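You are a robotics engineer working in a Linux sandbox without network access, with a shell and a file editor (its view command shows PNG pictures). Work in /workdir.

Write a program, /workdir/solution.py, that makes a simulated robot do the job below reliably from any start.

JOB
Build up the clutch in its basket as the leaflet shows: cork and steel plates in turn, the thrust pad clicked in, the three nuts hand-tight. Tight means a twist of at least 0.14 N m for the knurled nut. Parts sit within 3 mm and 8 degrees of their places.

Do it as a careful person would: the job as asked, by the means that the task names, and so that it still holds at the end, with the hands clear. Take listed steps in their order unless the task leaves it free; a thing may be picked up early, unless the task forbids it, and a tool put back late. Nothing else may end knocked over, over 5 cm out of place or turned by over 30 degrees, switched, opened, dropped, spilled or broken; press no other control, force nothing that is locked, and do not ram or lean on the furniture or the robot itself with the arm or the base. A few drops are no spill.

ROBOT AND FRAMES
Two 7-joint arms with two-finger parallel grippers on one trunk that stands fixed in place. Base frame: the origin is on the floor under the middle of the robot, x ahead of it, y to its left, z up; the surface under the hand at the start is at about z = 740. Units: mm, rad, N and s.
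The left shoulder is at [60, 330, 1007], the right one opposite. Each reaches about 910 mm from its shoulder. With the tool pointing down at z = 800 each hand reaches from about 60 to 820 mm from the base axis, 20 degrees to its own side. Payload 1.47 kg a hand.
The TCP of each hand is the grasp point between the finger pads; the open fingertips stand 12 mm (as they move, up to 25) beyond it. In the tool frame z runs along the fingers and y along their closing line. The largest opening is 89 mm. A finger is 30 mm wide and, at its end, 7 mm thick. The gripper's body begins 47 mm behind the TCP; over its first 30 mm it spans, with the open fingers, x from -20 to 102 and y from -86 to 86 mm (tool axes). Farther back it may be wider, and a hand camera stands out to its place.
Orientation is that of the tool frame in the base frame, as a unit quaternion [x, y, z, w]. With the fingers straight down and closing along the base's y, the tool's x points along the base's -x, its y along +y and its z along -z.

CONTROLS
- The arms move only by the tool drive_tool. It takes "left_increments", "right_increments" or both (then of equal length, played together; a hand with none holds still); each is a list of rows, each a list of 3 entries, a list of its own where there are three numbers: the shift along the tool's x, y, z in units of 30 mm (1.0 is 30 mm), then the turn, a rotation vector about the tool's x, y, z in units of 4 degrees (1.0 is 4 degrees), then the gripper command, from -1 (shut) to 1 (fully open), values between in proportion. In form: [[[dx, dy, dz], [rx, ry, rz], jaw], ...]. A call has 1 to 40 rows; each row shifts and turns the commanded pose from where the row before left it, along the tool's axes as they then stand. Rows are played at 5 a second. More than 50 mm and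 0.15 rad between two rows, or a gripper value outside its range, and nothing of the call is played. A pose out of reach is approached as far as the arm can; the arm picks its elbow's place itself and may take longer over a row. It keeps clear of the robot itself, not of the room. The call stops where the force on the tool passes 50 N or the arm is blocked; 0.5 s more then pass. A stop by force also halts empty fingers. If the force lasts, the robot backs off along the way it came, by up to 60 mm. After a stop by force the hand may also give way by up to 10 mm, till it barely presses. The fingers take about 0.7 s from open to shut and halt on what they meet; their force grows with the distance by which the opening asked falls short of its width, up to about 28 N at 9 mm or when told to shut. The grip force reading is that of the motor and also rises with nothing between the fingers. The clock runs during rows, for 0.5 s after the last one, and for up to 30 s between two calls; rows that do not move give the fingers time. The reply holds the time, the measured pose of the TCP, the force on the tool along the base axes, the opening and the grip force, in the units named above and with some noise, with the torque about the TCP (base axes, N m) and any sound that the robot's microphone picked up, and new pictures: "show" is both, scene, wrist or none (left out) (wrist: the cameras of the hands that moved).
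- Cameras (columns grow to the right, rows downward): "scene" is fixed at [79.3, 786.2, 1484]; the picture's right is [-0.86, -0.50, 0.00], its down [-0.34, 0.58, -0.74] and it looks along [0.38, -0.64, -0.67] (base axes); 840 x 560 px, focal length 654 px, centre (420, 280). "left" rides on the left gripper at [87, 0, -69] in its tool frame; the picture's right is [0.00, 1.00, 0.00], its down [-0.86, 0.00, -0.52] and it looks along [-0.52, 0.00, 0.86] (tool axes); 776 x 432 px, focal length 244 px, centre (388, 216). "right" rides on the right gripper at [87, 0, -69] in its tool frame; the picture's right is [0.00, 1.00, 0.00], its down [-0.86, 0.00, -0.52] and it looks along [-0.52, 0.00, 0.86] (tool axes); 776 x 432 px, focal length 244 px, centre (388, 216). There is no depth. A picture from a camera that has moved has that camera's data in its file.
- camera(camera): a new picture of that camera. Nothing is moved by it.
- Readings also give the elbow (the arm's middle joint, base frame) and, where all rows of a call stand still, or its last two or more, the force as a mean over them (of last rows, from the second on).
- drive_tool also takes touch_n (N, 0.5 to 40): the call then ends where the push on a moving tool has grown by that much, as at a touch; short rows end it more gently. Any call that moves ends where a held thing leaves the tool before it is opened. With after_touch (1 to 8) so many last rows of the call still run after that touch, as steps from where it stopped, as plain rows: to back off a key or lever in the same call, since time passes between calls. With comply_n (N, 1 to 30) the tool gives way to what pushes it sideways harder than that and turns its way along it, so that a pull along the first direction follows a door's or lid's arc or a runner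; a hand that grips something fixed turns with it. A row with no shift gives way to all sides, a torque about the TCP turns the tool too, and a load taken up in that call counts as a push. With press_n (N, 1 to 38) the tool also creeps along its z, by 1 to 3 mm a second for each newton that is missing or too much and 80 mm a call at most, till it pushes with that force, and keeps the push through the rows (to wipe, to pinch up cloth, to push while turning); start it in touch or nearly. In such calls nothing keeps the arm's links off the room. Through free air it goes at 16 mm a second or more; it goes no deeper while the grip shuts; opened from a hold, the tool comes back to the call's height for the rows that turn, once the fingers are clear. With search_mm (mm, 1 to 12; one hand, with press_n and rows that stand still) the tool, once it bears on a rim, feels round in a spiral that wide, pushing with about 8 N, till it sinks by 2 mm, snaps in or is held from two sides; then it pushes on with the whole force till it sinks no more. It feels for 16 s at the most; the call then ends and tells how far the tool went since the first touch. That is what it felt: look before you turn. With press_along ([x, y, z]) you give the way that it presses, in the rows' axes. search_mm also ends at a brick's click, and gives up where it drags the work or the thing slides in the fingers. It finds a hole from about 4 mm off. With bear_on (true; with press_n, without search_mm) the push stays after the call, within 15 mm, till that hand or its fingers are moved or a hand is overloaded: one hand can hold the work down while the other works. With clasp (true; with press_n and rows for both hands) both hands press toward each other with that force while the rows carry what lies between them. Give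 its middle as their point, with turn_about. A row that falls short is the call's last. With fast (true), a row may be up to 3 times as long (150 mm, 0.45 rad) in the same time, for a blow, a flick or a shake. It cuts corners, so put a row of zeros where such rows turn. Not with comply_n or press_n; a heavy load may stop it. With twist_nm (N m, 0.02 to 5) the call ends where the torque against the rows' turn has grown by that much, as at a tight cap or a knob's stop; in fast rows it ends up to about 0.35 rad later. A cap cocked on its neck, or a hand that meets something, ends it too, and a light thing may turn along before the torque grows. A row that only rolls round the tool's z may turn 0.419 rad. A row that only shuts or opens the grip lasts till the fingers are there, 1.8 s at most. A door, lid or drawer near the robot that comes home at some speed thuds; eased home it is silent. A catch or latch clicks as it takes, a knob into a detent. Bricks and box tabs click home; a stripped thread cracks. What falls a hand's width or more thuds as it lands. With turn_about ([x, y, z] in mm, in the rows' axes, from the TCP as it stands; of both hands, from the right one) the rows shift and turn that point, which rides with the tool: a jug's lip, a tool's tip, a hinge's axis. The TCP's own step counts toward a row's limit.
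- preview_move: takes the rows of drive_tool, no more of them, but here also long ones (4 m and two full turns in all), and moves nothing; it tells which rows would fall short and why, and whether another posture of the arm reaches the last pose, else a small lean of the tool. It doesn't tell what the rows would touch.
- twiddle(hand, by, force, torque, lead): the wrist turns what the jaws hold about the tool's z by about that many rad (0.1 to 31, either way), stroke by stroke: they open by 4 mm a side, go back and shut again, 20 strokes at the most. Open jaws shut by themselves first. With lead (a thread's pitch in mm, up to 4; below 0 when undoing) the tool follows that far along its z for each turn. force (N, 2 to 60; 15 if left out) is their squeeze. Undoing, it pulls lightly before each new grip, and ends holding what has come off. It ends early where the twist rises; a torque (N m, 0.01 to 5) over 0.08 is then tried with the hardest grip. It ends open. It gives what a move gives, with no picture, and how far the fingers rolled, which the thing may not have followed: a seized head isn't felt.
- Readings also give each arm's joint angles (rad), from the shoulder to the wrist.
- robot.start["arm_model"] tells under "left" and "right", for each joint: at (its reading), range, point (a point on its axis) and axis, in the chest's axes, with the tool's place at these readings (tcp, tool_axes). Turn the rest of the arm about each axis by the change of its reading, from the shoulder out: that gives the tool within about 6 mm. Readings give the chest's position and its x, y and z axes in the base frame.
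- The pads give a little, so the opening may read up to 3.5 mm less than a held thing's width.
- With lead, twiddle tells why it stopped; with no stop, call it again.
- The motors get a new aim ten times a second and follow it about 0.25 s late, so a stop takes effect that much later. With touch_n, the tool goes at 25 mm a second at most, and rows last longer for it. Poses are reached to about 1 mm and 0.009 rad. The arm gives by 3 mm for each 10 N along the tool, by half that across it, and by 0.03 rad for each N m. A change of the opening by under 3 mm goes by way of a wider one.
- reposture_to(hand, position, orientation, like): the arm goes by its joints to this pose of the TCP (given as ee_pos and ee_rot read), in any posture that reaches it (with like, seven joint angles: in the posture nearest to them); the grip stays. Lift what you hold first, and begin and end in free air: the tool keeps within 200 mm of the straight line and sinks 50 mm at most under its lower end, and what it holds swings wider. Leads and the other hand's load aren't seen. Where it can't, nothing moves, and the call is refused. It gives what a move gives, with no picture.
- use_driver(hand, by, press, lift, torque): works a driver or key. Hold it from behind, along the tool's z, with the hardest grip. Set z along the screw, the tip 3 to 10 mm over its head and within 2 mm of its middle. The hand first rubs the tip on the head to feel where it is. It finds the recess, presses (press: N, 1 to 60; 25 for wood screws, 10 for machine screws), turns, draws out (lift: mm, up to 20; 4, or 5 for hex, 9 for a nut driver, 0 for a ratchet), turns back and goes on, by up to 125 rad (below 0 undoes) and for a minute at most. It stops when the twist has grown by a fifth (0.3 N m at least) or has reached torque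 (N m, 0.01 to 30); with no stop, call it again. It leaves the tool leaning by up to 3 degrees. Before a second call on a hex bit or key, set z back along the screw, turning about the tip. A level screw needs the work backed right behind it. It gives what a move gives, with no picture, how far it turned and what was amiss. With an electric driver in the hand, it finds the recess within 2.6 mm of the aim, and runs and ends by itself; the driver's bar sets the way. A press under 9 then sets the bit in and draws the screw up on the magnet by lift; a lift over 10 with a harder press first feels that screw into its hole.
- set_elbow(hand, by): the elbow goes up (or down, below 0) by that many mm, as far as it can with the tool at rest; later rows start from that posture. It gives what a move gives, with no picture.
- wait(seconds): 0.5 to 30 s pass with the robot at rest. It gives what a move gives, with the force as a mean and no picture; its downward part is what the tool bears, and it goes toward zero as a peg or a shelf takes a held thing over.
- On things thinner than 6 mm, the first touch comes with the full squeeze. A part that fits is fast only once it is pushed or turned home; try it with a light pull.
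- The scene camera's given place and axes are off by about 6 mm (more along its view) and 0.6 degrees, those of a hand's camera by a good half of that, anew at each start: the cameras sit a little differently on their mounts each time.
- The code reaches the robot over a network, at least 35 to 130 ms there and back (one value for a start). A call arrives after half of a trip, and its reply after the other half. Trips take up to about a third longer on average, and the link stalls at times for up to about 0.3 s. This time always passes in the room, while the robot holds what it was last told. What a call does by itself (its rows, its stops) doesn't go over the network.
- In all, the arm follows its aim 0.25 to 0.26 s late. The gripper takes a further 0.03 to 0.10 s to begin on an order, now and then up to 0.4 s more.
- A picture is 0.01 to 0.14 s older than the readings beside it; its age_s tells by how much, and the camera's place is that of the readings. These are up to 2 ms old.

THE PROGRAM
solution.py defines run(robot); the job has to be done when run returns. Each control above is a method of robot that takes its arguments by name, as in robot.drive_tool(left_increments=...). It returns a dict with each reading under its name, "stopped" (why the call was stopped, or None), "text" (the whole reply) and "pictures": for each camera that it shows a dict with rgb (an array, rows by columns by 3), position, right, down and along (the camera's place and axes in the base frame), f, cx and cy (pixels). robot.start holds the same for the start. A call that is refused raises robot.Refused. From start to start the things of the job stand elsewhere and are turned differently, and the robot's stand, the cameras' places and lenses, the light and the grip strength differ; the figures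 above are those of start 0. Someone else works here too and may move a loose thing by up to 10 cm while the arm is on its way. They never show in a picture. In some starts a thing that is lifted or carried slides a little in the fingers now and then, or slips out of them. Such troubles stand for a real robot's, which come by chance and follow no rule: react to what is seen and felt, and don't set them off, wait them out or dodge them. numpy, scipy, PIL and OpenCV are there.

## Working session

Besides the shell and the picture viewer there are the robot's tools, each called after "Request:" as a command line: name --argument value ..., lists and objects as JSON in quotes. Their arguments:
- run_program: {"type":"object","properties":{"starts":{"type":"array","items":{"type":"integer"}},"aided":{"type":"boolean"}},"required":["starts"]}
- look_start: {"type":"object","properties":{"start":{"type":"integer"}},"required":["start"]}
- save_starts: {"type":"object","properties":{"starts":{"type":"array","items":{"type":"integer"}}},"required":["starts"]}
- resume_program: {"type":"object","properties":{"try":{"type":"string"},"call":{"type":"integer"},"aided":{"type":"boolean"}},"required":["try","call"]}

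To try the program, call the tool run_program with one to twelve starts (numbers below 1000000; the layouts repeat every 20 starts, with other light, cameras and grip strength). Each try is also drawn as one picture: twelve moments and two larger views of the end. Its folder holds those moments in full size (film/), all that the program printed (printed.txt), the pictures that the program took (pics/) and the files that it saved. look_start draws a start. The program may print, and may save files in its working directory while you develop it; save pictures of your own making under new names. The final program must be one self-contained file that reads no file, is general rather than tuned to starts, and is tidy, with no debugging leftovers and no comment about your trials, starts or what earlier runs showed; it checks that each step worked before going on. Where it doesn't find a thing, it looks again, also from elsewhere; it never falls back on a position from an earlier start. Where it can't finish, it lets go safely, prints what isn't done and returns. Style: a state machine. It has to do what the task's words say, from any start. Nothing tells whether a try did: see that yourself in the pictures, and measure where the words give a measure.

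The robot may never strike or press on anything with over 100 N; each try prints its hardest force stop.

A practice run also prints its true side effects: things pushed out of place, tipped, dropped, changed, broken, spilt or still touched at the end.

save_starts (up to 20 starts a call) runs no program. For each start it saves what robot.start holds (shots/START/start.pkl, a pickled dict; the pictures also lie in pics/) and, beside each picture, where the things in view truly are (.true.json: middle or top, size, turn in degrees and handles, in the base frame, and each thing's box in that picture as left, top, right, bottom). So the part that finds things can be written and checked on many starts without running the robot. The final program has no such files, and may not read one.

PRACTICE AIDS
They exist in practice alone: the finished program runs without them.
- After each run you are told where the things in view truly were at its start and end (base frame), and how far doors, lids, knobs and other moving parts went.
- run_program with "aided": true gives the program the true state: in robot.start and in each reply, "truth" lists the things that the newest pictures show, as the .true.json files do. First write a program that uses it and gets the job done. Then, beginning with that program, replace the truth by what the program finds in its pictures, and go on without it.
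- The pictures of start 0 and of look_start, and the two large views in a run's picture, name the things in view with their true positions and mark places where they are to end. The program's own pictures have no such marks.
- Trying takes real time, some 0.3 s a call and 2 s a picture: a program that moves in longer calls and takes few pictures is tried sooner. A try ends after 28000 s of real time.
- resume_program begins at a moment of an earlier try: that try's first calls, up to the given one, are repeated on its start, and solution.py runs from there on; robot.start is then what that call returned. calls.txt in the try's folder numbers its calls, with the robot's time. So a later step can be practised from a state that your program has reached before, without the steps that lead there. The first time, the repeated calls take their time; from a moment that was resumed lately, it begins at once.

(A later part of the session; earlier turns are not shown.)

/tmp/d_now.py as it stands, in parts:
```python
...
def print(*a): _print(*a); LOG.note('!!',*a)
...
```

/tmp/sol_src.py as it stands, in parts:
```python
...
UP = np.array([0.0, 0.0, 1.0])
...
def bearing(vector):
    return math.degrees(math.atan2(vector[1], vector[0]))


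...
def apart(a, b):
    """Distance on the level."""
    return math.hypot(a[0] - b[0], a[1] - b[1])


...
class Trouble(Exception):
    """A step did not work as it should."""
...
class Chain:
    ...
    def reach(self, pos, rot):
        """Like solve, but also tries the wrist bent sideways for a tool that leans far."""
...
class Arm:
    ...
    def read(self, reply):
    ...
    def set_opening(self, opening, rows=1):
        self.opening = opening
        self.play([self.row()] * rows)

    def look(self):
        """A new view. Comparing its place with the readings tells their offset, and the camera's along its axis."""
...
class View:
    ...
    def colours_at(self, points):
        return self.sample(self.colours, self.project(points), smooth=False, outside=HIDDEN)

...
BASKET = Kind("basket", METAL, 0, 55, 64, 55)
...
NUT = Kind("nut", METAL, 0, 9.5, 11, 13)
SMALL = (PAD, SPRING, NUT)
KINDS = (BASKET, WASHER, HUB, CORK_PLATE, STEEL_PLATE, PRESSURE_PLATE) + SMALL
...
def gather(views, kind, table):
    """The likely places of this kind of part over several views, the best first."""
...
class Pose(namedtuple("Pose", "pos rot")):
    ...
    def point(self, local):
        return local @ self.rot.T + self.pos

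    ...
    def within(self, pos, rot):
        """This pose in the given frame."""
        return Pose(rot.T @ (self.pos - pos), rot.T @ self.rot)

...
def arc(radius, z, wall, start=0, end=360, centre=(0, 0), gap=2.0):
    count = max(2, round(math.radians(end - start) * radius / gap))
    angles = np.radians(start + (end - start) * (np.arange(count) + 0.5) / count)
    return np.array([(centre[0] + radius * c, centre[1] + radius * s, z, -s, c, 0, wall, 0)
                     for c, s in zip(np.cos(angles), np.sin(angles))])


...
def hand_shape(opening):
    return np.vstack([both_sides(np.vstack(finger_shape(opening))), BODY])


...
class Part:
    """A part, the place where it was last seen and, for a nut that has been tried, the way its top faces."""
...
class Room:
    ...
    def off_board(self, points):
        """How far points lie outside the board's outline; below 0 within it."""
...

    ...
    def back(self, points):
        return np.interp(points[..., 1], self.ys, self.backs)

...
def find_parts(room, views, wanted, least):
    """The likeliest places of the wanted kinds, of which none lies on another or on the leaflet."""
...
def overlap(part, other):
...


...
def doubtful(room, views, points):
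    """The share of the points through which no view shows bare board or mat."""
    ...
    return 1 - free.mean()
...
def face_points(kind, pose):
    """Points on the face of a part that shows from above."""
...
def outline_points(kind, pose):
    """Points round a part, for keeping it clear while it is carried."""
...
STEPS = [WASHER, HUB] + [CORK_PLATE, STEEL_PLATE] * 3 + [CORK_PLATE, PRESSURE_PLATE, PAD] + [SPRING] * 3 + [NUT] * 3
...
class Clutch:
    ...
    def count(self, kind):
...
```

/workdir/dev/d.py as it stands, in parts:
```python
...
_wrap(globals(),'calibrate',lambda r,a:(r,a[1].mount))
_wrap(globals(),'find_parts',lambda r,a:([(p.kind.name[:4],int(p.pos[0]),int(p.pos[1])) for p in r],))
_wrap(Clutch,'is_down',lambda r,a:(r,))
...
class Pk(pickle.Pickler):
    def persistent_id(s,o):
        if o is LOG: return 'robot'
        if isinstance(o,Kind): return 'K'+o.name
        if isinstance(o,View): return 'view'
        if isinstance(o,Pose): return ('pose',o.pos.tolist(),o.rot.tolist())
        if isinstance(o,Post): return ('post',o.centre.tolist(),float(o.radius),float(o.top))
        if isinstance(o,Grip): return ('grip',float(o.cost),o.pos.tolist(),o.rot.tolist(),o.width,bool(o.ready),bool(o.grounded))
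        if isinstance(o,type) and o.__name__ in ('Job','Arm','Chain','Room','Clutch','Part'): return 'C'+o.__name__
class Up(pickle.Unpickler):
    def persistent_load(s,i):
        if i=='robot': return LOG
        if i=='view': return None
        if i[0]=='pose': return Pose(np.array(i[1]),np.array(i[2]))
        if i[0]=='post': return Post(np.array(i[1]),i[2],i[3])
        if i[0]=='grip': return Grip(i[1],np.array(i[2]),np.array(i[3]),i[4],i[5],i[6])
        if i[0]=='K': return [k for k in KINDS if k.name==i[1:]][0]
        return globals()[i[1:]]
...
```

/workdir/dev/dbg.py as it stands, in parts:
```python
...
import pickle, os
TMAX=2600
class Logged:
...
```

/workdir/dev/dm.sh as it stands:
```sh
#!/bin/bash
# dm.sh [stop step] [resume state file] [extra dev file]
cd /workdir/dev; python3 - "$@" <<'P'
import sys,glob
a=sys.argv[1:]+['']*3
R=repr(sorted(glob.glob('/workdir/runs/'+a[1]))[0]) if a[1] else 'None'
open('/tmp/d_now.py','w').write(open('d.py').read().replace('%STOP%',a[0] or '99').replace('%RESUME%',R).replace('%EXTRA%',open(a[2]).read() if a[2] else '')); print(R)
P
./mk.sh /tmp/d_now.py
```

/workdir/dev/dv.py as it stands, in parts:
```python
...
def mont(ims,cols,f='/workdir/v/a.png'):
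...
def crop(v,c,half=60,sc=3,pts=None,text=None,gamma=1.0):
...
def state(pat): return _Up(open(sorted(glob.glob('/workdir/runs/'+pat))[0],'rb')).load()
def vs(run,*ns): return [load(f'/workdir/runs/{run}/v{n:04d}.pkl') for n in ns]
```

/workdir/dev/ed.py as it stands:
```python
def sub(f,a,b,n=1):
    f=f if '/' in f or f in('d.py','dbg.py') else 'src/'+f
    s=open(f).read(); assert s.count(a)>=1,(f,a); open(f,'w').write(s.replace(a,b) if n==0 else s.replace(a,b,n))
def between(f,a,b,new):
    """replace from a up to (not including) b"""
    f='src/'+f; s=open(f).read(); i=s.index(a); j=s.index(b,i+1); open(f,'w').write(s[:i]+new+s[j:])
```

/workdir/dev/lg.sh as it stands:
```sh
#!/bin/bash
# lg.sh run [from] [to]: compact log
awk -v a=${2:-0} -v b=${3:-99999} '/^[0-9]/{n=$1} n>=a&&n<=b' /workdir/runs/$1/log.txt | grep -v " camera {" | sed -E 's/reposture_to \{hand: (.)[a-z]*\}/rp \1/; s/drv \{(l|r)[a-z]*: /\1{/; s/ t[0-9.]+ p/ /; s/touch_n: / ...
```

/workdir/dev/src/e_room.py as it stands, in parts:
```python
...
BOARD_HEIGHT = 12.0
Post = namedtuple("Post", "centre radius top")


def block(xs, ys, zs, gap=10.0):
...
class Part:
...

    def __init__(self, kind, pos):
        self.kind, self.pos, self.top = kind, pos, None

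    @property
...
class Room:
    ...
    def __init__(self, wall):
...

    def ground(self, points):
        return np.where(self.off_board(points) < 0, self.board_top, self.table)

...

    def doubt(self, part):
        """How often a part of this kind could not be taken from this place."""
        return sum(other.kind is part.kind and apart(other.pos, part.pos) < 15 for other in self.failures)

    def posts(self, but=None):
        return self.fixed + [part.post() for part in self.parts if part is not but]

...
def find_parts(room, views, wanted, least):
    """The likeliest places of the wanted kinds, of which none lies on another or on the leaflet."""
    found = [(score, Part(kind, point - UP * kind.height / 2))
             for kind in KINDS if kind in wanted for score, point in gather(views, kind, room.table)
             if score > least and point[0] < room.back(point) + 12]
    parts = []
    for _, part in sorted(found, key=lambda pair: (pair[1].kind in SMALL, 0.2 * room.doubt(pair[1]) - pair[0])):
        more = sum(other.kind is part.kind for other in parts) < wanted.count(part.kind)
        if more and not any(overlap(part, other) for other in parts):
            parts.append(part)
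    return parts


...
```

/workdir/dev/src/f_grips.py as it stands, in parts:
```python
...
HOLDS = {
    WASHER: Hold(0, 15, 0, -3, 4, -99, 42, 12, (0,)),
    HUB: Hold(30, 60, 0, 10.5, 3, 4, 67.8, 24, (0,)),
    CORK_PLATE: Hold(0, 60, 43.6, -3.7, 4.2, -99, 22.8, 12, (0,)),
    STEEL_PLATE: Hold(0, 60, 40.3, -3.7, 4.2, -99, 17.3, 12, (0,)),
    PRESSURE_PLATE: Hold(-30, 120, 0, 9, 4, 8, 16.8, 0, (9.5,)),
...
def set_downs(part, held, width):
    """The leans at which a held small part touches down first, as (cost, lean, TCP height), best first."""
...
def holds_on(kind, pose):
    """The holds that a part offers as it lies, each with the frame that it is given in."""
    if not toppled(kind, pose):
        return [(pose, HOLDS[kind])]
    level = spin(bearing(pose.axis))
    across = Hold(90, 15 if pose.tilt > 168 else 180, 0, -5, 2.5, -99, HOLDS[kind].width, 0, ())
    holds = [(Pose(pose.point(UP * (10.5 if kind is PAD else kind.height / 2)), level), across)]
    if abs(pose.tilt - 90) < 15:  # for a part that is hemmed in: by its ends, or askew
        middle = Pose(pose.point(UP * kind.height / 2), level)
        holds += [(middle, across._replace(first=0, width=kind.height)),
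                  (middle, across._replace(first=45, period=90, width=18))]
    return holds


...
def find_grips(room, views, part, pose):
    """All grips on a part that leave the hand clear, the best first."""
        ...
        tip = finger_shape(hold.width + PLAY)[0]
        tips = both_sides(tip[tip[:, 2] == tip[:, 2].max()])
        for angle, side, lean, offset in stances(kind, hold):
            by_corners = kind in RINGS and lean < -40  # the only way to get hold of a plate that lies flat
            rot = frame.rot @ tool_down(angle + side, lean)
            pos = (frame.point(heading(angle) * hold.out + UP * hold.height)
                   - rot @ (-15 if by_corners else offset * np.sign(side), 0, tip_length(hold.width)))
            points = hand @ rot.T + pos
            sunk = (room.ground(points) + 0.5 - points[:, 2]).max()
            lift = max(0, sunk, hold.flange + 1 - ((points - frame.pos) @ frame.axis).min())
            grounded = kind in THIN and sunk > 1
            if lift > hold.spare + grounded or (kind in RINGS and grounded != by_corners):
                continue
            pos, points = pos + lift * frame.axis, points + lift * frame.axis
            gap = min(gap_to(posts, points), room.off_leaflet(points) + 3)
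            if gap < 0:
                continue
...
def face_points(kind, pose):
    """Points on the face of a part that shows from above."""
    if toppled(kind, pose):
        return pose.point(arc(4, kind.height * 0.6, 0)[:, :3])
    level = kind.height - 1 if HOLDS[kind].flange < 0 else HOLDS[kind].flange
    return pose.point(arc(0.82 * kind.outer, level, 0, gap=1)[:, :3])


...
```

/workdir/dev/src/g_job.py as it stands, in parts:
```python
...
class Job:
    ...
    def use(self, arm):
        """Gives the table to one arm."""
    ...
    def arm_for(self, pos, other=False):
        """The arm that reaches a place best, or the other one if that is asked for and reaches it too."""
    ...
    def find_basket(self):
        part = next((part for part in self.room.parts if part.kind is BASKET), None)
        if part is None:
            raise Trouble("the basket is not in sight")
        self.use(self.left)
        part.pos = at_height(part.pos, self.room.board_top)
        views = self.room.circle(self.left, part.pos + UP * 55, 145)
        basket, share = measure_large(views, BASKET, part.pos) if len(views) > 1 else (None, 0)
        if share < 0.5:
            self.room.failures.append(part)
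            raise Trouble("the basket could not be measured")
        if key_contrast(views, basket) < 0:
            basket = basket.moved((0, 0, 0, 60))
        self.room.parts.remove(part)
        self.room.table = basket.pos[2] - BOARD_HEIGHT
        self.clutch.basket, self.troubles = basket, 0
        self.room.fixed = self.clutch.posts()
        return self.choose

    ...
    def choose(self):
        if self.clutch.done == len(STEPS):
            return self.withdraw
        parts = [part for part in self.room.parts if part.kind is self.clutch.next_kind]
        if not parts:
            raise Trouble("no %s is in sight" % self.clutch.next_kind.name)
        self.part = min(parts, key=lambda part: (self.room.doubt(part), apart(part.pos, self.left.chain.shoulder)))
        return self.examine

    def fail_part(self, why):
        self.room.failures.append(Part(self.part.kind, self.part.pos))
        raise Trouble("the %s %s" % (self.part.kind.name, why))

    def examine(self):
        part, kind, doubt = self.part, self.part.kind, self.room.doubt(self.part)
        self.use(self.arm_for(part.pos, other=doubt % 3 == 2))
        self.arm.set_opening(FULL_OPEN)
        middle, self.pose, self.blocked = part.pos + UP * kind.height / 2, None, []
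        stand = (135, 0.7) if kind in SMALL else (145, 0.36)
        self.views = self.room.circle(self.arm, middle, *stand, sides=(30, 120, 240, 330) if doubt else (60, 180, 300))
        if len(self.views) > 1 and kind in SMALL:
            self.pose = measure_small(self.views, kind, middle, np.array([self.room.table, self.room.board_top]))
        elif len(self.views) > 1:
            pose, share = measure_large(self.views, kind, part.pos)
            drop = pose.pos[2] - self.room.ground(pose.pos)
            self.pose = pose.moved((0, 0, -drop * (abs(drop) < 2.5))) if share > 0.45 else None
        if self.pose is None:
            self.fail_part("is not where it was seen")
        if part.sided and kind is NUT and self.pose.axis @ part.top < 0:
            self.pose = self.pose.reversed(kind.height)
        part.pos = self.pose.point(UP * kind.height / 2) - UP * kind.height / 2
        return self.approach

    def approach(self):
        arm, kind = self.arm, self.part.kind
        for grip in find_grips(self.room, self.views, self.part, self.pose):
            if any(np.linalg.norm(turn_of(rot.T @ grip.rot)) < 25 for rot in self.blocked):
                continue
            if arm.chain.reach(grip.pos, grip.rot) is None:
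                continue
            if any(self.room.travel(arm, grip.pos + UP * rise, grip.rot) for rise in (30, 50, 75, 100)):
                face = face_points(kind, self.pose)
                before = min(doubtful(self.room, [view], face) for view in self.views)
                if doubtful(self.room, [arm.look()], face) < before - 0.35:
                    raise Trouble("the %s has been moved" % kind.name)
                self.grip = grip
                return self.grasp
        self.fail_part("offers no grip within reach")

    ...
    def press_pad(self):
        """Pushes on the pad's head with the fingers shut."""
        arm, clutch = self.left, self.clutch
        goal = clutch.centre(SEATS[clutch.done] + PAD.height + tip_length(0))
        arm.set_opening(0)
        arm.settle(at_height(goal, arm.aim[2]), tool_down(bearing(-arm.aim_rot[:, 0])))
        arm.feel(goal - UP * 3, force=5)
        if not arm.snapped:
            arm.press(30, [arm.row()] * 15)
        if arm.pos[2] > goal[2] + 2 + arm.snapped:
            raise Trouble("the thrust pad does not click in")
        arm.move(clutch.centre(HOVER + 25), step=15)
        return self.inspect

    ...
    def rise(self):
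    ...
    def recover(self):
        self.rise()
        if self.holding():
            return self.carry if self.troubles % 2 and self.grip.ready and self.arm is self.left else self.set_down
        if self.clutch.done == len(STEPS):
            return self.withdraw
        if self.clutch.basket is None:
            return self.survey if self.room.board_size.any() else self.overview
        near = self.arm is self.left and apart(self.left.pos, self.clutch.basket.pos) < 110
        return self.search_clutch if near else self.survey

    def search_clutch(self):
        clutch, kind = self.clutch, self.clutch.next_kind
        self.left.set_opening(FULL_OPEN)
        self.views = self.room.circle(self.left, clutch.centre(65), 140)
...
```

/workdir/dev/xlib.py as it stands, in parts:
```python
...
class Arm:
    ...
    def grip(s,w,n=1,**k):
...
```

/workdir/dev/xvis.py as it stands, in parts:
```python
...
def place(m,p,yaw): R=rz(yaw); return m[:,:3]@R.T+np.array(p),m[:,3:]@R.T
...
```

```bash
cd /workdir/dev; W=190 ./lg.sh 024_start153 250 260; echo; W=190 ./lg.sh 024_start144 297 311; echo; W=190 ./lg.sh 024_start140 286 291;  echo; W=190 ./lg.sh 024_start140 617 621; echo; for s in 140 144 149 153; do W=170 ./lg.sh 024_start$s 100 135 | awk '/== tamp step 0/,/== inspect/' | cut -c1-120 | tail -n +2 | head -12; done
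```

```text
# measure_small nut [609.2, 11.0, 749.7] yaw -72.7 tilt 90.0
# == approach step 14 
251 rp l [615.4,13.2,829.8] [17.4,-0.1,0.1] f[-0.2,-0.2,0.3] w88.7
252 l{1} [614.1,14.1,799.0] [17.5,0.0,0.2] f[0.2,0.5,-1.0] w88.7
# == grasp step 14 cost 121.8 ready False grounded False
254 l{1} [615.4,13.4,800.6] [17.5,-0.1,0.1] f[0.5,-0.1,-0.5] w31.8
255 l{3,T3.0} [615.5,13.2,786.5] [17.5,0.0,0.2] f[0.3,0.0,0.2] w31.8
256 l{1} [615.6,13.1,787.0] [17.5,-0.1,0.1] f[0.2,-0.2,-0.1] w31.8
257 l{4,T3.0} [615.9,13.4,776.7] [17.5,-0.1,0.2] f[-0.3,0.8,1.1] w31.8 | stopped in row 4 (left hand): TOUCH
258 l{1} [615.1,13.9,800.5] [17.5,-0.1,0.1] f[0.5,0.0,0.6] w31.8
259 l{1} [615.1,13.9,800.5] [17.5,-0.1,0.1] f[-0.1,0.3,-0.6] w88.5
# == approach step 14 
# !! Trouble: the nut offers no grip within reach
# == recover step 14 
260 rp l [615.1,13.9,800.5] [17.5,-0.1,0.1] f[0.6,-0.1,0.4] w88.5

# == grasp step 3 cost 44.2 ready False grounded True
298 l{1} [357.5,160.8,811.4] [-91.2,46.2,-0.1] f[-0.3,0.3,0.0] w30.5
299 l{5,T3.0} [358.3,160.9,788.7] [-91.2,46.2,-0.1] f[-0.7,-0.2,0.1] w30.5
300 l{1} [358.1,160.8,789.0] [-91.2,46.2,-0.1] f[-0.1,0.6,0.9] w30.5
301 l{2,T3.0} [357.9,159.9,781.6] [-91.2,46.2,-0.1] f[0.3,-1.2,0.4] w30.5
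302 l{1} [357.8,160.1,781.7] [-91.2,46.2,-0.1] f[-0.2,-0.2,-0.2] w30.5
303 l{1} [357.8,160.0,781.7] [-91.2,46.2,-0.1] f[0.2,-0.5,0.7] w30.5
304 l{1} [358.6,161.6,780.7] [-91.2,46.2,-0.1] f[-0.2,-0.7,-0.4] w30.5
305 l{1} [357.9,161.1,779.9] [-91.2,46.2,-0.1] f[2.3,0.8,2.2] w30.5
306 l{1,T2} [357.5,160.9,780.0] [-91.2,46.2,-0.1] f[-1.2,0.1,1.1] w30.5 | stopped in row 1 (left hand): TOUCH
307 l{2} [357.7,160.9,780.3] [-91.1,46.2,-0.1] f[0.2,0.4,1.8] w17.2
# grasp-pic
309 l{3} [357.4,161.6,788.5] [-91.2,46.1,-0.1] f[0.8,0.5,0.2] w17.2
310 l{3} [357.3,161.0,820.9] [-91.2,46.1,-0.1] f[-0.2,0.4,-0.4] w17.2
# == set_down step 3 
311 rp l [376.0,-28.9,819.0] [-90.0,46.2,-0.1] f[0.4,-0.1,0.3] w0.0 | stopped (left hand): the held thing left the tool; the commanded pose is now the measured one
# !! Trouble: the left arm was stopped on its way
# == recover step 3 

286 l{1} [376.6,-108.0,780.4] [-108.1,0.0,0.0] f[1.0,0.5,0.3] w30.3
287 l{2} [376.6,-108.1,780.6] [-108.1,0.0,0.0] f[1.0,-0.7,0.7] w17.0
# grasp-pic
289 l{2} [377.1,-108.4,789.5] [-108.1,0.0,0.0] f[-0.6,0.5,0.2] w17.0
290 l{3} [376.2,-107.0,821.5] [-108.1,0.0,-0.2] f[0.6,-0.3,-0.3] w17.0
# == set_down step 3 
291 rp l [357.5,70.4,803.6] [-90.2,-0.2,0.0] f[0.2,0.4,0.6] w0.0 | stopped (left hand): the held thing left the tool; the commanded pose is now the measured one
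# !! Trouble: the left arm was stopped on its way
# == recover step 3 

618 l{2} [413.0,-120.6,790.4] [90.2,0.0,-0.2] f[-0.2,0.6,-0.4] w18.5
619 l{3} [413.3,-118.7,821.9] [90.2,0.0,-0.2] f[-1.0,-0.1,0.3] w18.5
# == carry step 16 
620 l{2} [414.0,-120.6,859.6] [90.2,-0.1,-0.1] f[-0.6,-0.1,-0.4] w18.5
621 rp l [567.0,59.7,896.6] [150.3,0.1,0.1] f[-0.5,-0.9,0.5] w0.0 | stopped (left hand): the held thing left the tool; the commanded pose is now the measured one
# !! Trouble: the left arm was stopped on its way
# == recover step 16 

116 l{1} [550.8,69.4,888.3] [155.3,0.0,-0.1] f[0.8,0.0,0.2] w28.4
117 l{16,T4} [550.4,70.8,814.7] [155.3,-0.1,-0.1] f[0.5,0.7,1.2] w28.4 | stopped in row 16 (left hand): TOUCH
118 l{5} [550.9,67.9,886.9] [155.3,0.1,-0.1] f[0.9,0.4,-0.1] w28.4
# == inspect step 0 
112 l{1} [551.3,170.6,889.8] [160.5,-0.1,0.1] f[0.0,0.0,0.1] w28.5
113 l{1} [549.2,169.6,888.0] [160.4,-0.1,0.1] f[0.8,0.8,0.2] w28.5
114 l{16,T4} [548.3,169.0,818.4] [160.4,-0.1,0.2] f[0.4,-0.7,0.8] w28.5 | stopped in row 16 (left hand): TOUCH
115 l{1} [548.3,169.6,820.4] [160.5,-0.1,0.2] f[-0.3,-0.4,0.7] w28.5
116 l{1} [548.4,169.2,820.5] [160.5,-0.1,0.1] f[-0.1,0.3,0.2] w28.5
117 l{1} [550.0,169.8,820.3] [160.5,-0.1,0.2] f[-0.3,0.9,-0.1] w28.5
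118 l{2,T3.0} [550.3,169.6,818.8] [160.5,-0.1,0.2] f[0.1,0.3,0.8] w28.5 | stopped in row 2 (left hand): TOUCH
119 l{40,press_n: 5,,} [551.4,169.8,814.9] [160.3,0.2,0.0] f[-0.2,0.1,4.1] w28.8
120 rp l [551.1,169.7,814.9] [160.3,0.1,0.0] f[0.3,0.2,0.5] w28.7
121 l{5} [551.0,169.2,888.4] [160.3,0.2,0.0] f[0.1,0.0,0.6] w28.7
# == inspect step 0 
110 l{1} [550.4,119.9,889.8] [155.5,0.2,-0.2] f[-0.6,0.3,0.0] w28.5
111 l{16,T4} [550.2,120.3,815.2] [155.5,0.2,-0.2] f[0.3,0.3,0.8] w28.5 | stopped in row 16 (left hand): TOUCH
112 l{5} [550.8,120.2,886.9] [155.5,0.2,-0.2] f[0.3,0.2,-0.3] w28.5
# == inspect step 0 
114 l{1} [500.8,70.1,889.4] [144.4,0.0,0.1] f[0.0,0.0,0.3] w28.6
115 l{16,T4} [499.8,70.5,818.6] [144.4,0.0,0.1] f[-0.7,0.2,0.3] w28.6 | stopped in row 16 (left hand): TOUCH
116 l{1} [499.5,70.8,819.6] [144.4,0.0,0.1] f[0.6,0.3,-0.6] w28.6
117 l{1} [499.7,70.7,819.8] [144.4,0.0,0.1] f[0.2,-0.6,0.3] w28.6
118 l{1} [499.8,70.3,820.7] [144.4,0.0,0.1] f[0.3,0.6,-0.5] w28.6
119 l{2,T3.0} [500.2,70.2,818.6] [144.4,0.0,0.1] f[0.1,-0.8,1.2] w28.6 | stopped in row 2 (left hand): TOUCH
120 l{40,press_n: 5,,} [500.8,70.0,814.9] [144.4,0.0,-0.1] f[-1.2,0.4,6.8] w28.4
121 rp l [500.6,70.1,814.9] [144.4,0.0,-0.1] f[0.0,-0.3,0.6] w28.5
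122 l{5} [499.4,69.7,890.0] [144.4,-0.1,-0.2] f[-0.1,0.3,-0.4] w28.5
# == inspect step 0 
```

```bash
cd /workdir/dev; cat > q.py <<'P'
from dv import *
ims=[]
j=state('024_start144/st0661_approach.pk'); V=vs('024_start144',*[int(f[-8:-4]) for f in sorted(glob.glob('/workdir/runs/024_start144/v06[56]*.pkl')) if 652<int(f[-8:-4])<=663])
face=face_points(NUT,j.pose)
for v in V:
    print(v.name,doubtful(j.room,[v],face),v.colours_at(face))
    ims.append(crop(v,j.pose.pos,40,4,face))
j=state('024_start153/st0250_approach.pk'); V=vs('024_start153',*[int(f[-8:-4]) for f in sorted(glob.glob('/workdir/runs/024_start153/v02*.pkl')) if 238<int(f[-8:-4])<=259])
ims+=[crop(v,j.pose.pos,80,2,outline_points(NUT,j.pose)) for v in V]
mont(ims,4)
P
python3 q.py
```

```text
v0657 1.0 [2 2 2 2 2 2 2 2 2 2 2 2 2]
v0659 1.0 [2 2 2 2 2 2 2 2 2 2 2 2 2]
v0661 0.6923076923076923 [2 2 2 2 0 0 0 0 2 2 2 2 2]
v0663 0.23076923076923073 [0 0 0 0 2 2 2 0 0 0 0 0 0]
```

View /workdir/v/a.png

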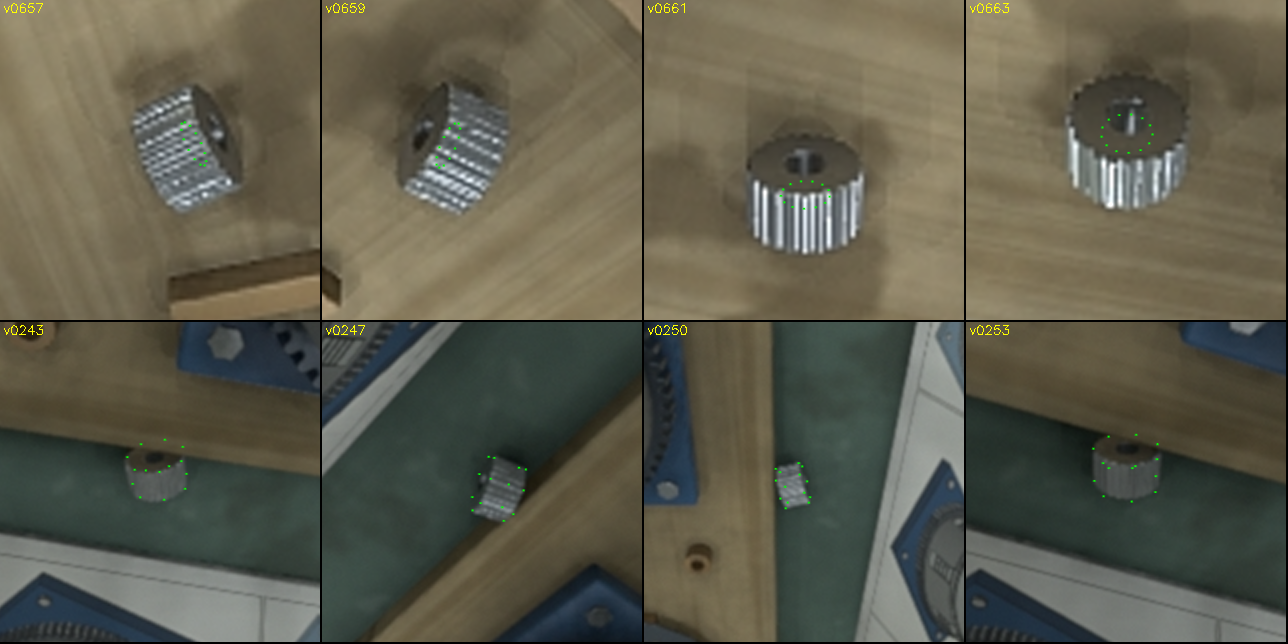

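```bash
cd /workdir/dev; cat > q.py <<'P'
from dv import *
for d in sorted(glob.glob('/workdir/runs/02[34]_start*')):
    j=state(d.split('/')[-1]+'/st*_examine.pk'); r=j.room; B=j.clutch.basket.pos
    print(d[-3:],(r.board.pos-B).round(1)[:2],r.board_size.round(1),round(r.board.yaw,1),'x',(r.board.pos[0]-B[0]+r.board_size[0]*np.array([-1,1])).round(1),'y',(r.board.pos[1]-B[1]+r.board_size[1]*np.array([-1,1])).round(1))
j=state('024_start153/st0253_grasp.pk'); r=j.room; print(j.pose.pos,j.pose.axis,j.grip.pos,j.grip.rot,j.grip.width)
pts=hand_shape(32)@j.grip.rot.T+j.grip.pos; low=pts[pts[:,2]<pts[:,2].min()+1]; print(low[:,0].min(),low[:,2].min(),r.off_board(low).min())
V=vs('024_start153',243,247,250,253)
s=r.board_size; P=r.board.point(np.array([(s[0],y,0) for y in np.arange(-s[1],s[1],4)]))
mont([crop(v,j.pose.pos,80,2,np.vstack([P,low])) for v in V],4)
P
python3 q.py
```

```text
101 [-60.4  -0.3] [155. 394.] 0.0 x [-215.4   94.6] y [-394.3  393.7]
103 [-60.6   0.4] [156. 395.] 0.0 x [-216.6   95.4] y [-394.6  395.4]
106 [-61.7   0.9] [156.8 393.5] -0.3 x [-218.5   95.1] y [-392.6  394.4]
108 [-76.7  30.2] [154. 394.] 0.0 x [-230.7   77.3] y [-363.8  424.2]
109 [-59.8  -0.1] [155. 394.] 0.0 x [-214.8   95.2] y [-394.1  393.9]
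112 [-61.1  -0.4] [155. 395.] 0.0 x [-216.1   93.9] y [-395.4  394.6]
113 [-59.1   0.2] [159. 395.] 0.0 x [-218.1   99.9] y [-394.8  395.2]
114 [-61.5  -0.3] [156. 394.] 0.0 x [-217.5   94.5] y [-394.3  393.7]
117 [-59.9   1. ] [154. 394.] 0.0 x [-213.9   94.1] y [-393.  395.]
118 [-60.6  -0.8] [156. 394.] 0.0 x [-216.6   95.4] y [-394.8  393.2]
125 [-60.9  -0.5] [154.7 394.4] -0.2 x [-215.6   93.7] y [-394.9  393.8]
126 [-61.6   0.6] [156. 393.] 0.0 x [-217.6   94.4] y [-392.4  393.6]
140 [-59.6  -0.7] [154. 394.] 0.0 x [-213.6   94.4] y [-394.7  393.3]
144 [-60.8   0.1] [154.8 394.3] -0.2 x [-215.5   94. ] y [-394.3  394.4]
149 [-59.8  -0.3] [154. 394.] 0.0 x [-213.8   94.2] y [-394.3  393.7]
153 [-62.2   1.4] [156. 393.] 0.0 x [-218.2   93.8] y [-391.6  394.4]
[609.17  11.04 749.74] [-0.95 -0.3  -0.  ] [615.37  12.97 770.63] [[-0.95 -0.3   0.  ]
 [-0.3   0.95  0.  ]
 [ 0.    0.   -1.  ]] 19
594.3726268991863 745.1801827924857 0.3726268991863435
```

View /workdir/v/a.png

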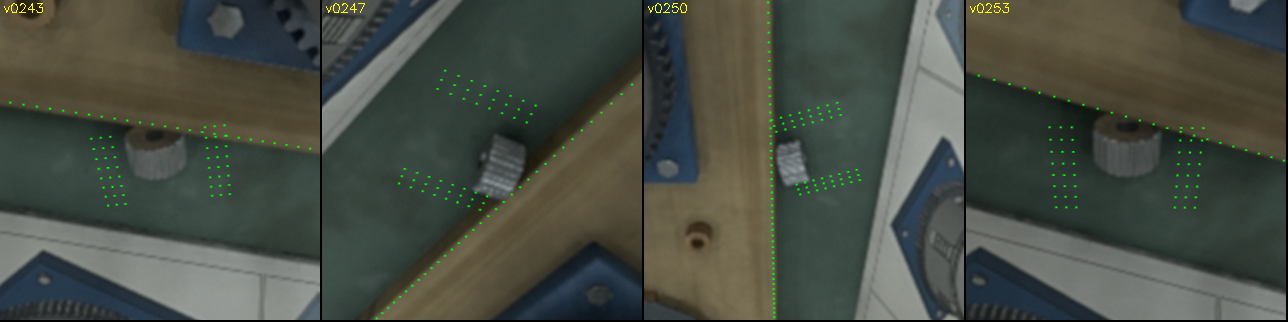

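```bash
cd /workdir/dev; cat > q.py <<'P'
from dv import *
import re
for d in sorted(glob.glob('/workdir/runs/02[34]_start*'))[:16:2]:
    run=d.split('/')[-1]; L=open(d+'/log.txt').read().split('\n')
    i=next(i for i,l in enumerate(L) if l.startswith('# find_parts')); i0=next(i for i,l in enumerate(L) if l.startswith('# == survey'))
    V=vs(run,*[int(k.split()[0]) for k in L[i0:i] if ' camera ' in k]); j=state(run+'/st*_examine.pk')
    for v in V: v.arm.cast=(j.left if v.arm.side=='left' else j.right).cast
    parts=find_parts(j.room,V,[BASKET]+STEPS,0.4); big=[p for p in parts if p.kind not in SMALL]
    print(run[-3:],end=' ')
    for k in KINDS[1:]:
        G=[(s,p) for s,p in gather(V,k,740) if p[0]<j.room.back(p)+12 and (k not in SMALL or not any(overlap(Part(k,p),b) for b in big))]
        n=STEPS.count(k); print(k.name[-9:],[round(float(s),2) for s,p in G[:n]],'|',[round(float(s),2) for s,p in G[n:n+1]],end='; ')
    print()
P
python3 q.py
```

```text
101 st washer [0.95] | []; hub [0.9] | [0.58]; ork plate [0.73, 0.72, 0.72, 0.69] | []; eel plate [1.0, 1.0, 0.99] | []; ure plate [0.77] | [0.38]; hrust pad [0.91] | [0.47]; spring [0.93, 0.91, 0.91] | [0.74]; nut [0.93, 0.84, 0.78] | [0.65]; 
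106 st washer [0.95] | []; hub [0.96] | [0.63]; ork plate [0.72, 0.69, 0.69, 0.69] | []; eel plate [1.0, 1.0, 0.99] | []; ure plate [0.97] | [0.38]; hrust pad [0.93] | [0.32]; spring [0.97, 0.95, 0.92] | []; nut [0.96, 0.96, 0.95] | [0.57]; 
109 st washer [0.95] | []; hub [0.95] | [0.67]; ork plate [0.73, 0.72, 0.71, 0.69] | []; eel plate [1.0, 0.99, 0.99] | []; ure plate [0.96] | [0.38]; hrust pad [0.96] | [0.24]; spring [0.94, 0.94, 0.94] | [0.46]; nut [0.96, 0.93, 0.9] | [0.77]; 
113 st washer [0.94] | []; hub [0.96] | [0.67]; ork plate [0.64, 0.63, 0.63, 0.63] | []; eel plate [1.0, 1.0, 0.99] | []; ure plate [0.97] | [0.38]; hrust pad [0.97] | [0.68]; spring [0.96, 0.94, 0.92] | [0.9]; nut [0.95, 0.95, 0.93] | [0.58]; 
117 st washer [0.94] | []; hub [0.96] | [0.95]; ork plate [0.77, 0.77, 0.76, 0.74] | []; eel plate [1.0, 0.99, 0.99] | []; ure plate [0.9] | [0.38]; hrust pad [0.95] | [0.49]; spring [0.96, 0.92, 0.9] | []; nut [0.97, 0.91, 0.9] | [0.73]; 
125 st washer [0.94] | []; hub [0.95] | [0.74]; ork plate [0.76, 0.74, 0.74, 0.7] | []; eel plate [1.0, 0.99, 0.99] | []; ure plate [0.96] | [0.38]; hrust pad [0.95] | [0.53]; spring [0.95, 0.94, 0.92] | []; nut [0.95, 0.91, 0.9] | [0.82]; 
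140 st washer [0.94] | []; hub [0.96] | [0.89]; ork plate [0.74, 0.73, 0.73, 0.72] | []; eel plate [1.0, 0.99, 0.99] | []; ure plate [0.89] | [0.38]; hrust pad [0.96] | [0.47]; spring [0.92, 0.91, 0.9] | []; nut [0.92, 0.9, 0.88] | [0.81]; 
149 st washer [0.95] | []; hub [0.95] | [0.65]; ork plate [0.7, 0.68, 0.67, 0.66] | []; eel plate [1.0, 0.99, 0.99] | []; ure plate [0.97] | [0.38]; hrust pad [0.97] | [0.38]; spring [0.95, 0.95, 0.93] | []; nut [0.96, 0.94, 0.93] | [0.82]; 
```

```bash
cd /workdir/dev; cat > e.py <<'P'
from ed import *
g='g_job.py'
sub('f_grips.py','''        holds += [(middle, across._replace(first=0, width=kind.height)),
                  (middle, across._replace(first=45, period=90, width=18))]''','''        holds += [(middle, across._replace(first=0, width=kind.height)), (middle, across._replace(first=15, period=30))]''')
sub('f_grips.py','''            sunk = (room.ground(points) + 0.5''','''            sunk = (room.ground(points, margin=2.5) + 0.5''')
sub('f_grips.py','''        return pose.point(arc(4, kind.height * 0.6, 0)[:, :3])''','''        return pose.point(UP * kind.height * 0.6) + arc(2.5, 0.7 * kind.outer, 0, gap=1)[:, :3]''')
sub('e_room.py','''    def ground(self, points):
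        return np.where(self.off_board(points) < 0,''','''    def ground(self, points, margin=0.0):
        return np.where(self.off_board(points) < margin,''')
sub('e_room.py','''Post = namedtuple("Post", "centre radius top")
''','''Post = namedtuple("Post", "centre radius top")
Failure = namedtuple("Failure", "kind pos weight")
''')
sub('e_room.py','''    def __init__(self, kind, pos):
        self.kind, self.pos, self.top = kind, pos, None
''','''    def __init__(self, kind, pos, score=1.0):
        self.kind, self.pos, self.score, self.top = kind, pos, score, None
''')
between('e_room.py','    def doubt(self','    def posts(self','''    def failures_at(self, part):
        """The times that a part of this kind could not be taken from this place."""
        return [other for other in self.failures if other.kind is part.kind and apart(other.pos, part.pos) < 15]

    def doubt(self, part):
        return sum(failure.weight for failure in self.failures_at(part))

    def note_failure(self, part, absent=False):
        self.failures.append(Failure(part.kind, part.pos, 0.2 if absent else 0.05))

''')
between('e_room.py','    found = [(score, Part(kind','        more = sum','''    found = [Part(kind, point - UP * kind.height / 2, score)
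             for kind in KINDS if kind in wanted for score, point in gather(views, kind, room.table)
             if score > least and point[0] < room.back(point) + 12]
    parts = []
    for part in sorted(found, key=lambda part: (part.kind in SMALL, room.doubt(part) - part.score)):
''')
sub(g,'self.room.failures.append(part)','self.room.note_failure(part, absent=True)')
sub(g,'''        self.part = min(parts, key=lambda part: (self.room.doubt(part), apart(part.pos, self.left.chain.shoulder)))
''','''        self.part = min(parts, key=lambda part: (self.room.doubt(part) + 0.12 * (part.score < 0.85),
                                                 apart(part.pos, self.left.chain.shoulder)))
''')
sub(g,'''    def fail_part(self, why):
        self.room.failures.append(Part(self.part.kind, self.part.pos))
''','''    def fail_part(self, why, absent=False):
        self.room.note_failure(self.part, absent)
''')
sub(g,'''part, kind, doubt = self.part, self.part.kind, self.room.doubt(self.part)
        self.use(self.arm_for(part.pos, other=doubt % 3 == 2))''','''part, kind, tries = self.part, self.part.kind, len(self.room.failures_at(self.part))
        self.use(self.arm_for(part.pos, other=tries % 3 == 2))''')
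sub(g,'(30, 120, 240, 330) if doubt else','(30, 120, 240, 330) if tries else')
sub(g,'self.fail_part("is not where it was seen")','self.fail_part("is not where it was seen", absent=True)')
sub(g,'''        part.pos = self.pose.point(UP * kind.height / 2) - UP * kind.height / 2
''','''        part.pos, part.score = self.pose.point(UP * kind.height / 2) - UP * kind.height / 2, 1.0
''')
sub(g,'''            self.room.failures.append(Part(self.part.kind, self.part.pos))
        return self.choose if''','''            self.room.note_failure(self.part)
        return self.choose if''')
sub(g,'''        arm.set_opening(0)
        return self.screw_on
''','''        arm.set_opening(0)
        if abs(arm.width - HOLDS[NUT].width) < 3:
            return self.screw_on
        self.rise()
        return self.survey
''')
sub(g,'''        return self.search_clutch if near else self.survey

    def search_clutch(self):
        clutch, kind = self.clutch, self.clutch.next_kind
''','''        return self.search_clutch if near or self.troubles % 3 == 0 else self.survey

    def search_clutch(self):
        clutch, kind = self.clutch, self.clutch.next_kind
        self.use(self.left)
''')
for f in ('d.py','dv.py'):
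    s=open(f).read()
    s=s.replace("        if isinstance(o,Grip):","        if isinstance(o,Failure): return ('fail',o.kind.name,o.pos.tolist(),o.weight)\n        if isinstance(o,Grip):")
    s=s.replace("        if i[0]=='grip':","        if i[0]=='fail': return Failure([k for k in KINDS if k.name==i[1]][0],np.array(i[2]),i[3])\n        if i[0]=='grip':")
    s=s.replace("int(p.pos[1])) for p in r]","int(p.pos[1]),round(float(p.score),2)) for p in r]")
    open(f,'w').write(s)
sub('dbg.py','TMAX=2600','TMAX=2300')
P
python3 e.py; ./mk.sh; python3 lint.py | grep -v "^unused [a-z]* in\|LOG"; grep -n "doubt" src/*.py | grep -v doubtful; cat > q.py <<'P'
from dv import *
j=state('024_start153/st0253_grasp.pk'); V=vs('024_start153',243,247,250); j.part.score=1
t=time.time(); G=find_grips(j.room,V,j.part,j.pose); print(len(G),time.time()-t)
n=0
for g in G:
    if j.left.chain.reach(g.pos,g.rot) is not None:
        print(round(g.cost,1),g.pos,bearing(g.rot[:,1]),g.rot[:,2],g.width,set_downs(j.part,j.pose.within(g.pos,g.rot),g.width)[0]); n+=1
        if n>5: break
j=state('024_start144/st0661_approach.pk'); face=face_points(NUT,j.pose)
print([doubtful(j.room,[v],face) for v in vs('024_start144',657,659,661,663)])
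import re
# the moved check on all toppled parts so far
for d in sorted(glob.glob('/workdir/runs/02[234]_start*')):
    run=d.split('/')[-1]; L=open(d+'/log.txt').read().split('\n')
    for i,l in enumerate(L):
        if l.startswith('# measure_small') and 'tilt' in l and float(l.split()[-1])>12 and L[i+1].startswith('# == approach'):
            n=int(re.search(r'call (\d+)',L[i+1])[1]); j=state(f'{run}/st{n:04d}_approach.pk')
            ns=[int(k.split()[0]) for k in L[max(0,i-12):i] if ' camera ' in k][-3:]+[int(k.split()[0]) for k in L[i:i+7] if ' camera ' in k][:1]
            print(run[-3:],j.part.kind.name[-3:],[round(doubtful(j.room,[v],face_points(j.part.kind,j.pose)),2) for v in vs(run,*ns)],end='; ')
P
python3 q.py
```

```text
unused globals {'run'}
unused methods {'__init__'}
undefined self. set()
long []
src/e_room.py:120:    def doubt(self, part):
src/e_room.py:213:    for part in sorted(found, key=lambda part: (part.kind in SMALL, room.doubt(part) - part.score)):
src/g_job.py:222:        self.part = min(parts, key=lambda part: (self.room.doubt(part) + 0.12 * (part.score < 0.85),
10 0.4657435417175293
115.8 [618.58   9.99 769.19] 92.26027397260273 [-0.21 -0.01 -0.98] 19 (np.float64(91.19999999999999), np.int64(-12), np.float64(28.9504751126101))
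115.8 [618.58   9.99 769.19] 92.26027397260273 [-0.21 -0.01 -0.98] 19 (np.float64(91.19999999999999), np.int64(-12), np.float64(28.9504751126101))
116.0 [607.82   9.56 772.87] -87.73972602739725 [ 0.21  0.01 -0.98] 19 (np.float64(91.2), np.int64(-12), np.float64(32.63622050637275))
116.0 [607.82   9.56 772.87] -87.73972602739725 [ 0.21  0.01 -0.98] 19 (np.float64(91.2), np.int64(-12), np.float64(32.63622050637275))
116.2 [621.02  10.08 769.19] 92.26027397260273 [-0.21 -0.01 -0.98] 19 (np.float64(91.19999999999999), np.int64(-12), np.float64(28.9504751126101))
116.2 [621.02  10.08 769.19] 92.26027397260273 [-0.21 -0.01 -0.98] 19 (np.float64(91.19999999999999), np.int64(-12), np.float64(28.9504751126101))
[np.float64(1.0), np.float64(1.0), np.float64(1.0), np.float64(0.9375)]
t53 nut [np.float64(1.0), np.float64(1.0), np.float64(1.0), np.float64(1.0)]; t53 nut [np.float64(0.69), np.float64(1.0), np.float64(1.0), np.float64(1.0)]; t53 nut [np.float64(0.62), np.float64(1.0), np.float64(1.0), np.float64(1.0)]; t53 nut [np.float64(1.0), np.float64(1.0), np.float64(0.62), np.float64(1.0)]; t53 nut [np.float64(0.75), np.float64(1.0), np.float64(1.0), np.float64(1.0)]; t53 nut [np.float64(0.62), np.float64(1.0), np.float64(1.0), np.float64(1.0)]; 101 pad [np.float64(1.0), np.float64(1.0), np.float64(1.0), np.float64(1.0)]; 101 pad [np.float64(1.0), np.float64(1.0), np.float64(1.0), np.float64(1.0)]; 101 pad [np.float64(1.0), np.float64(1.0), np.float64(1.0), np.float64(1.0)]; 108 nut [np.float64(0.75), np.float64(1.0), np.float64(1.0), np.float64(0.75)]; 112 nut [np.float64(1.0), np.float64(1.0), np.float64(1.0), np.float64(1.0)]; 113 nut [np.float64(1.0), np.float64(1.0), np.float64(1.0)]; 113 nut [np.float64(1.0), np.float64(1.0), np.float64(1.0), np.float64(1.0)]; 117 nut [np.float64(1.0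), np.float64(1.0), np.float64(1.0), np.float64(1.0)]; 118 pad [np.float64(1.0), np.float64(1.0), np.float64(1.0)]; 118 pad [np.float64(1.0), np.float64(1.0), np.float64(1.0)]; 118 pad [np.float64(1.0), np.float64(1.0), np.float64(1.0)]; 144 nut [np.float64(1.0), np.float64(1.0), np.float64(1.0), np.float64(0.94)]; 144 nut [np.float64(1.0), np.float64(1.0), np.float64(1.0), np.float64(0.81)]; 153 nut [np.float64(1.0), np.float64(1.0), np.float64(1.0), np.float64(1.0)]; 153 nut [np.float64(1.0), np.float64(1.0), np.float64(1.0), np.float64(1.0)]; 
```

```bash
cd /workdir/dev; cat > e.py <<'P'
from ed import *
sub('g_job.py','''                if doubtful(self.room, [arm.look()], face) < before - 0.35:
                    raise Trouble("the %s has been moved" % kind.name)''','''                if doubtful(self.room, [arm.look()], face) < before - 0.35 * (1 + len(self.room.failures_at(self.part))):
                    self.fail_part("has been moved")''')
sub('g_job.py','''                before = min(doubtful(self.room, [view], face) for view in self.views)
                if doubtful(self.room, [arm.look()], face) < before - 0.35 * (1 + len(self.room.failures_at(self.part))):''','''                before = min(doubtful(self.room, [view], face) for view in self.views)
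                slack = 0.35 * (1 + len(self.room.failures_at(self.part)))
                if doubtful(self.room, [arm.look()], face) < before - slack:''')
P
python3 e.py; ./dm.sh; python3 lint.py | grep -v "^unused [a-z]* in\|LOG"; df -h /workdir | tail -1; du -sh /workdir/runs
```

```text
None
unused globals {'START', 'run', 'time'}
unused methods {'persistent_id', '__init__', '__getattr__', 'persistent_load'}
undefined self. set()
long [1711, 1723, 1727, 1728, 1729, 1733, 1753, 1756, 1773, 1798]
/dev/vda        252G   14G   68G  17% /
13G	/workdir/runs
```

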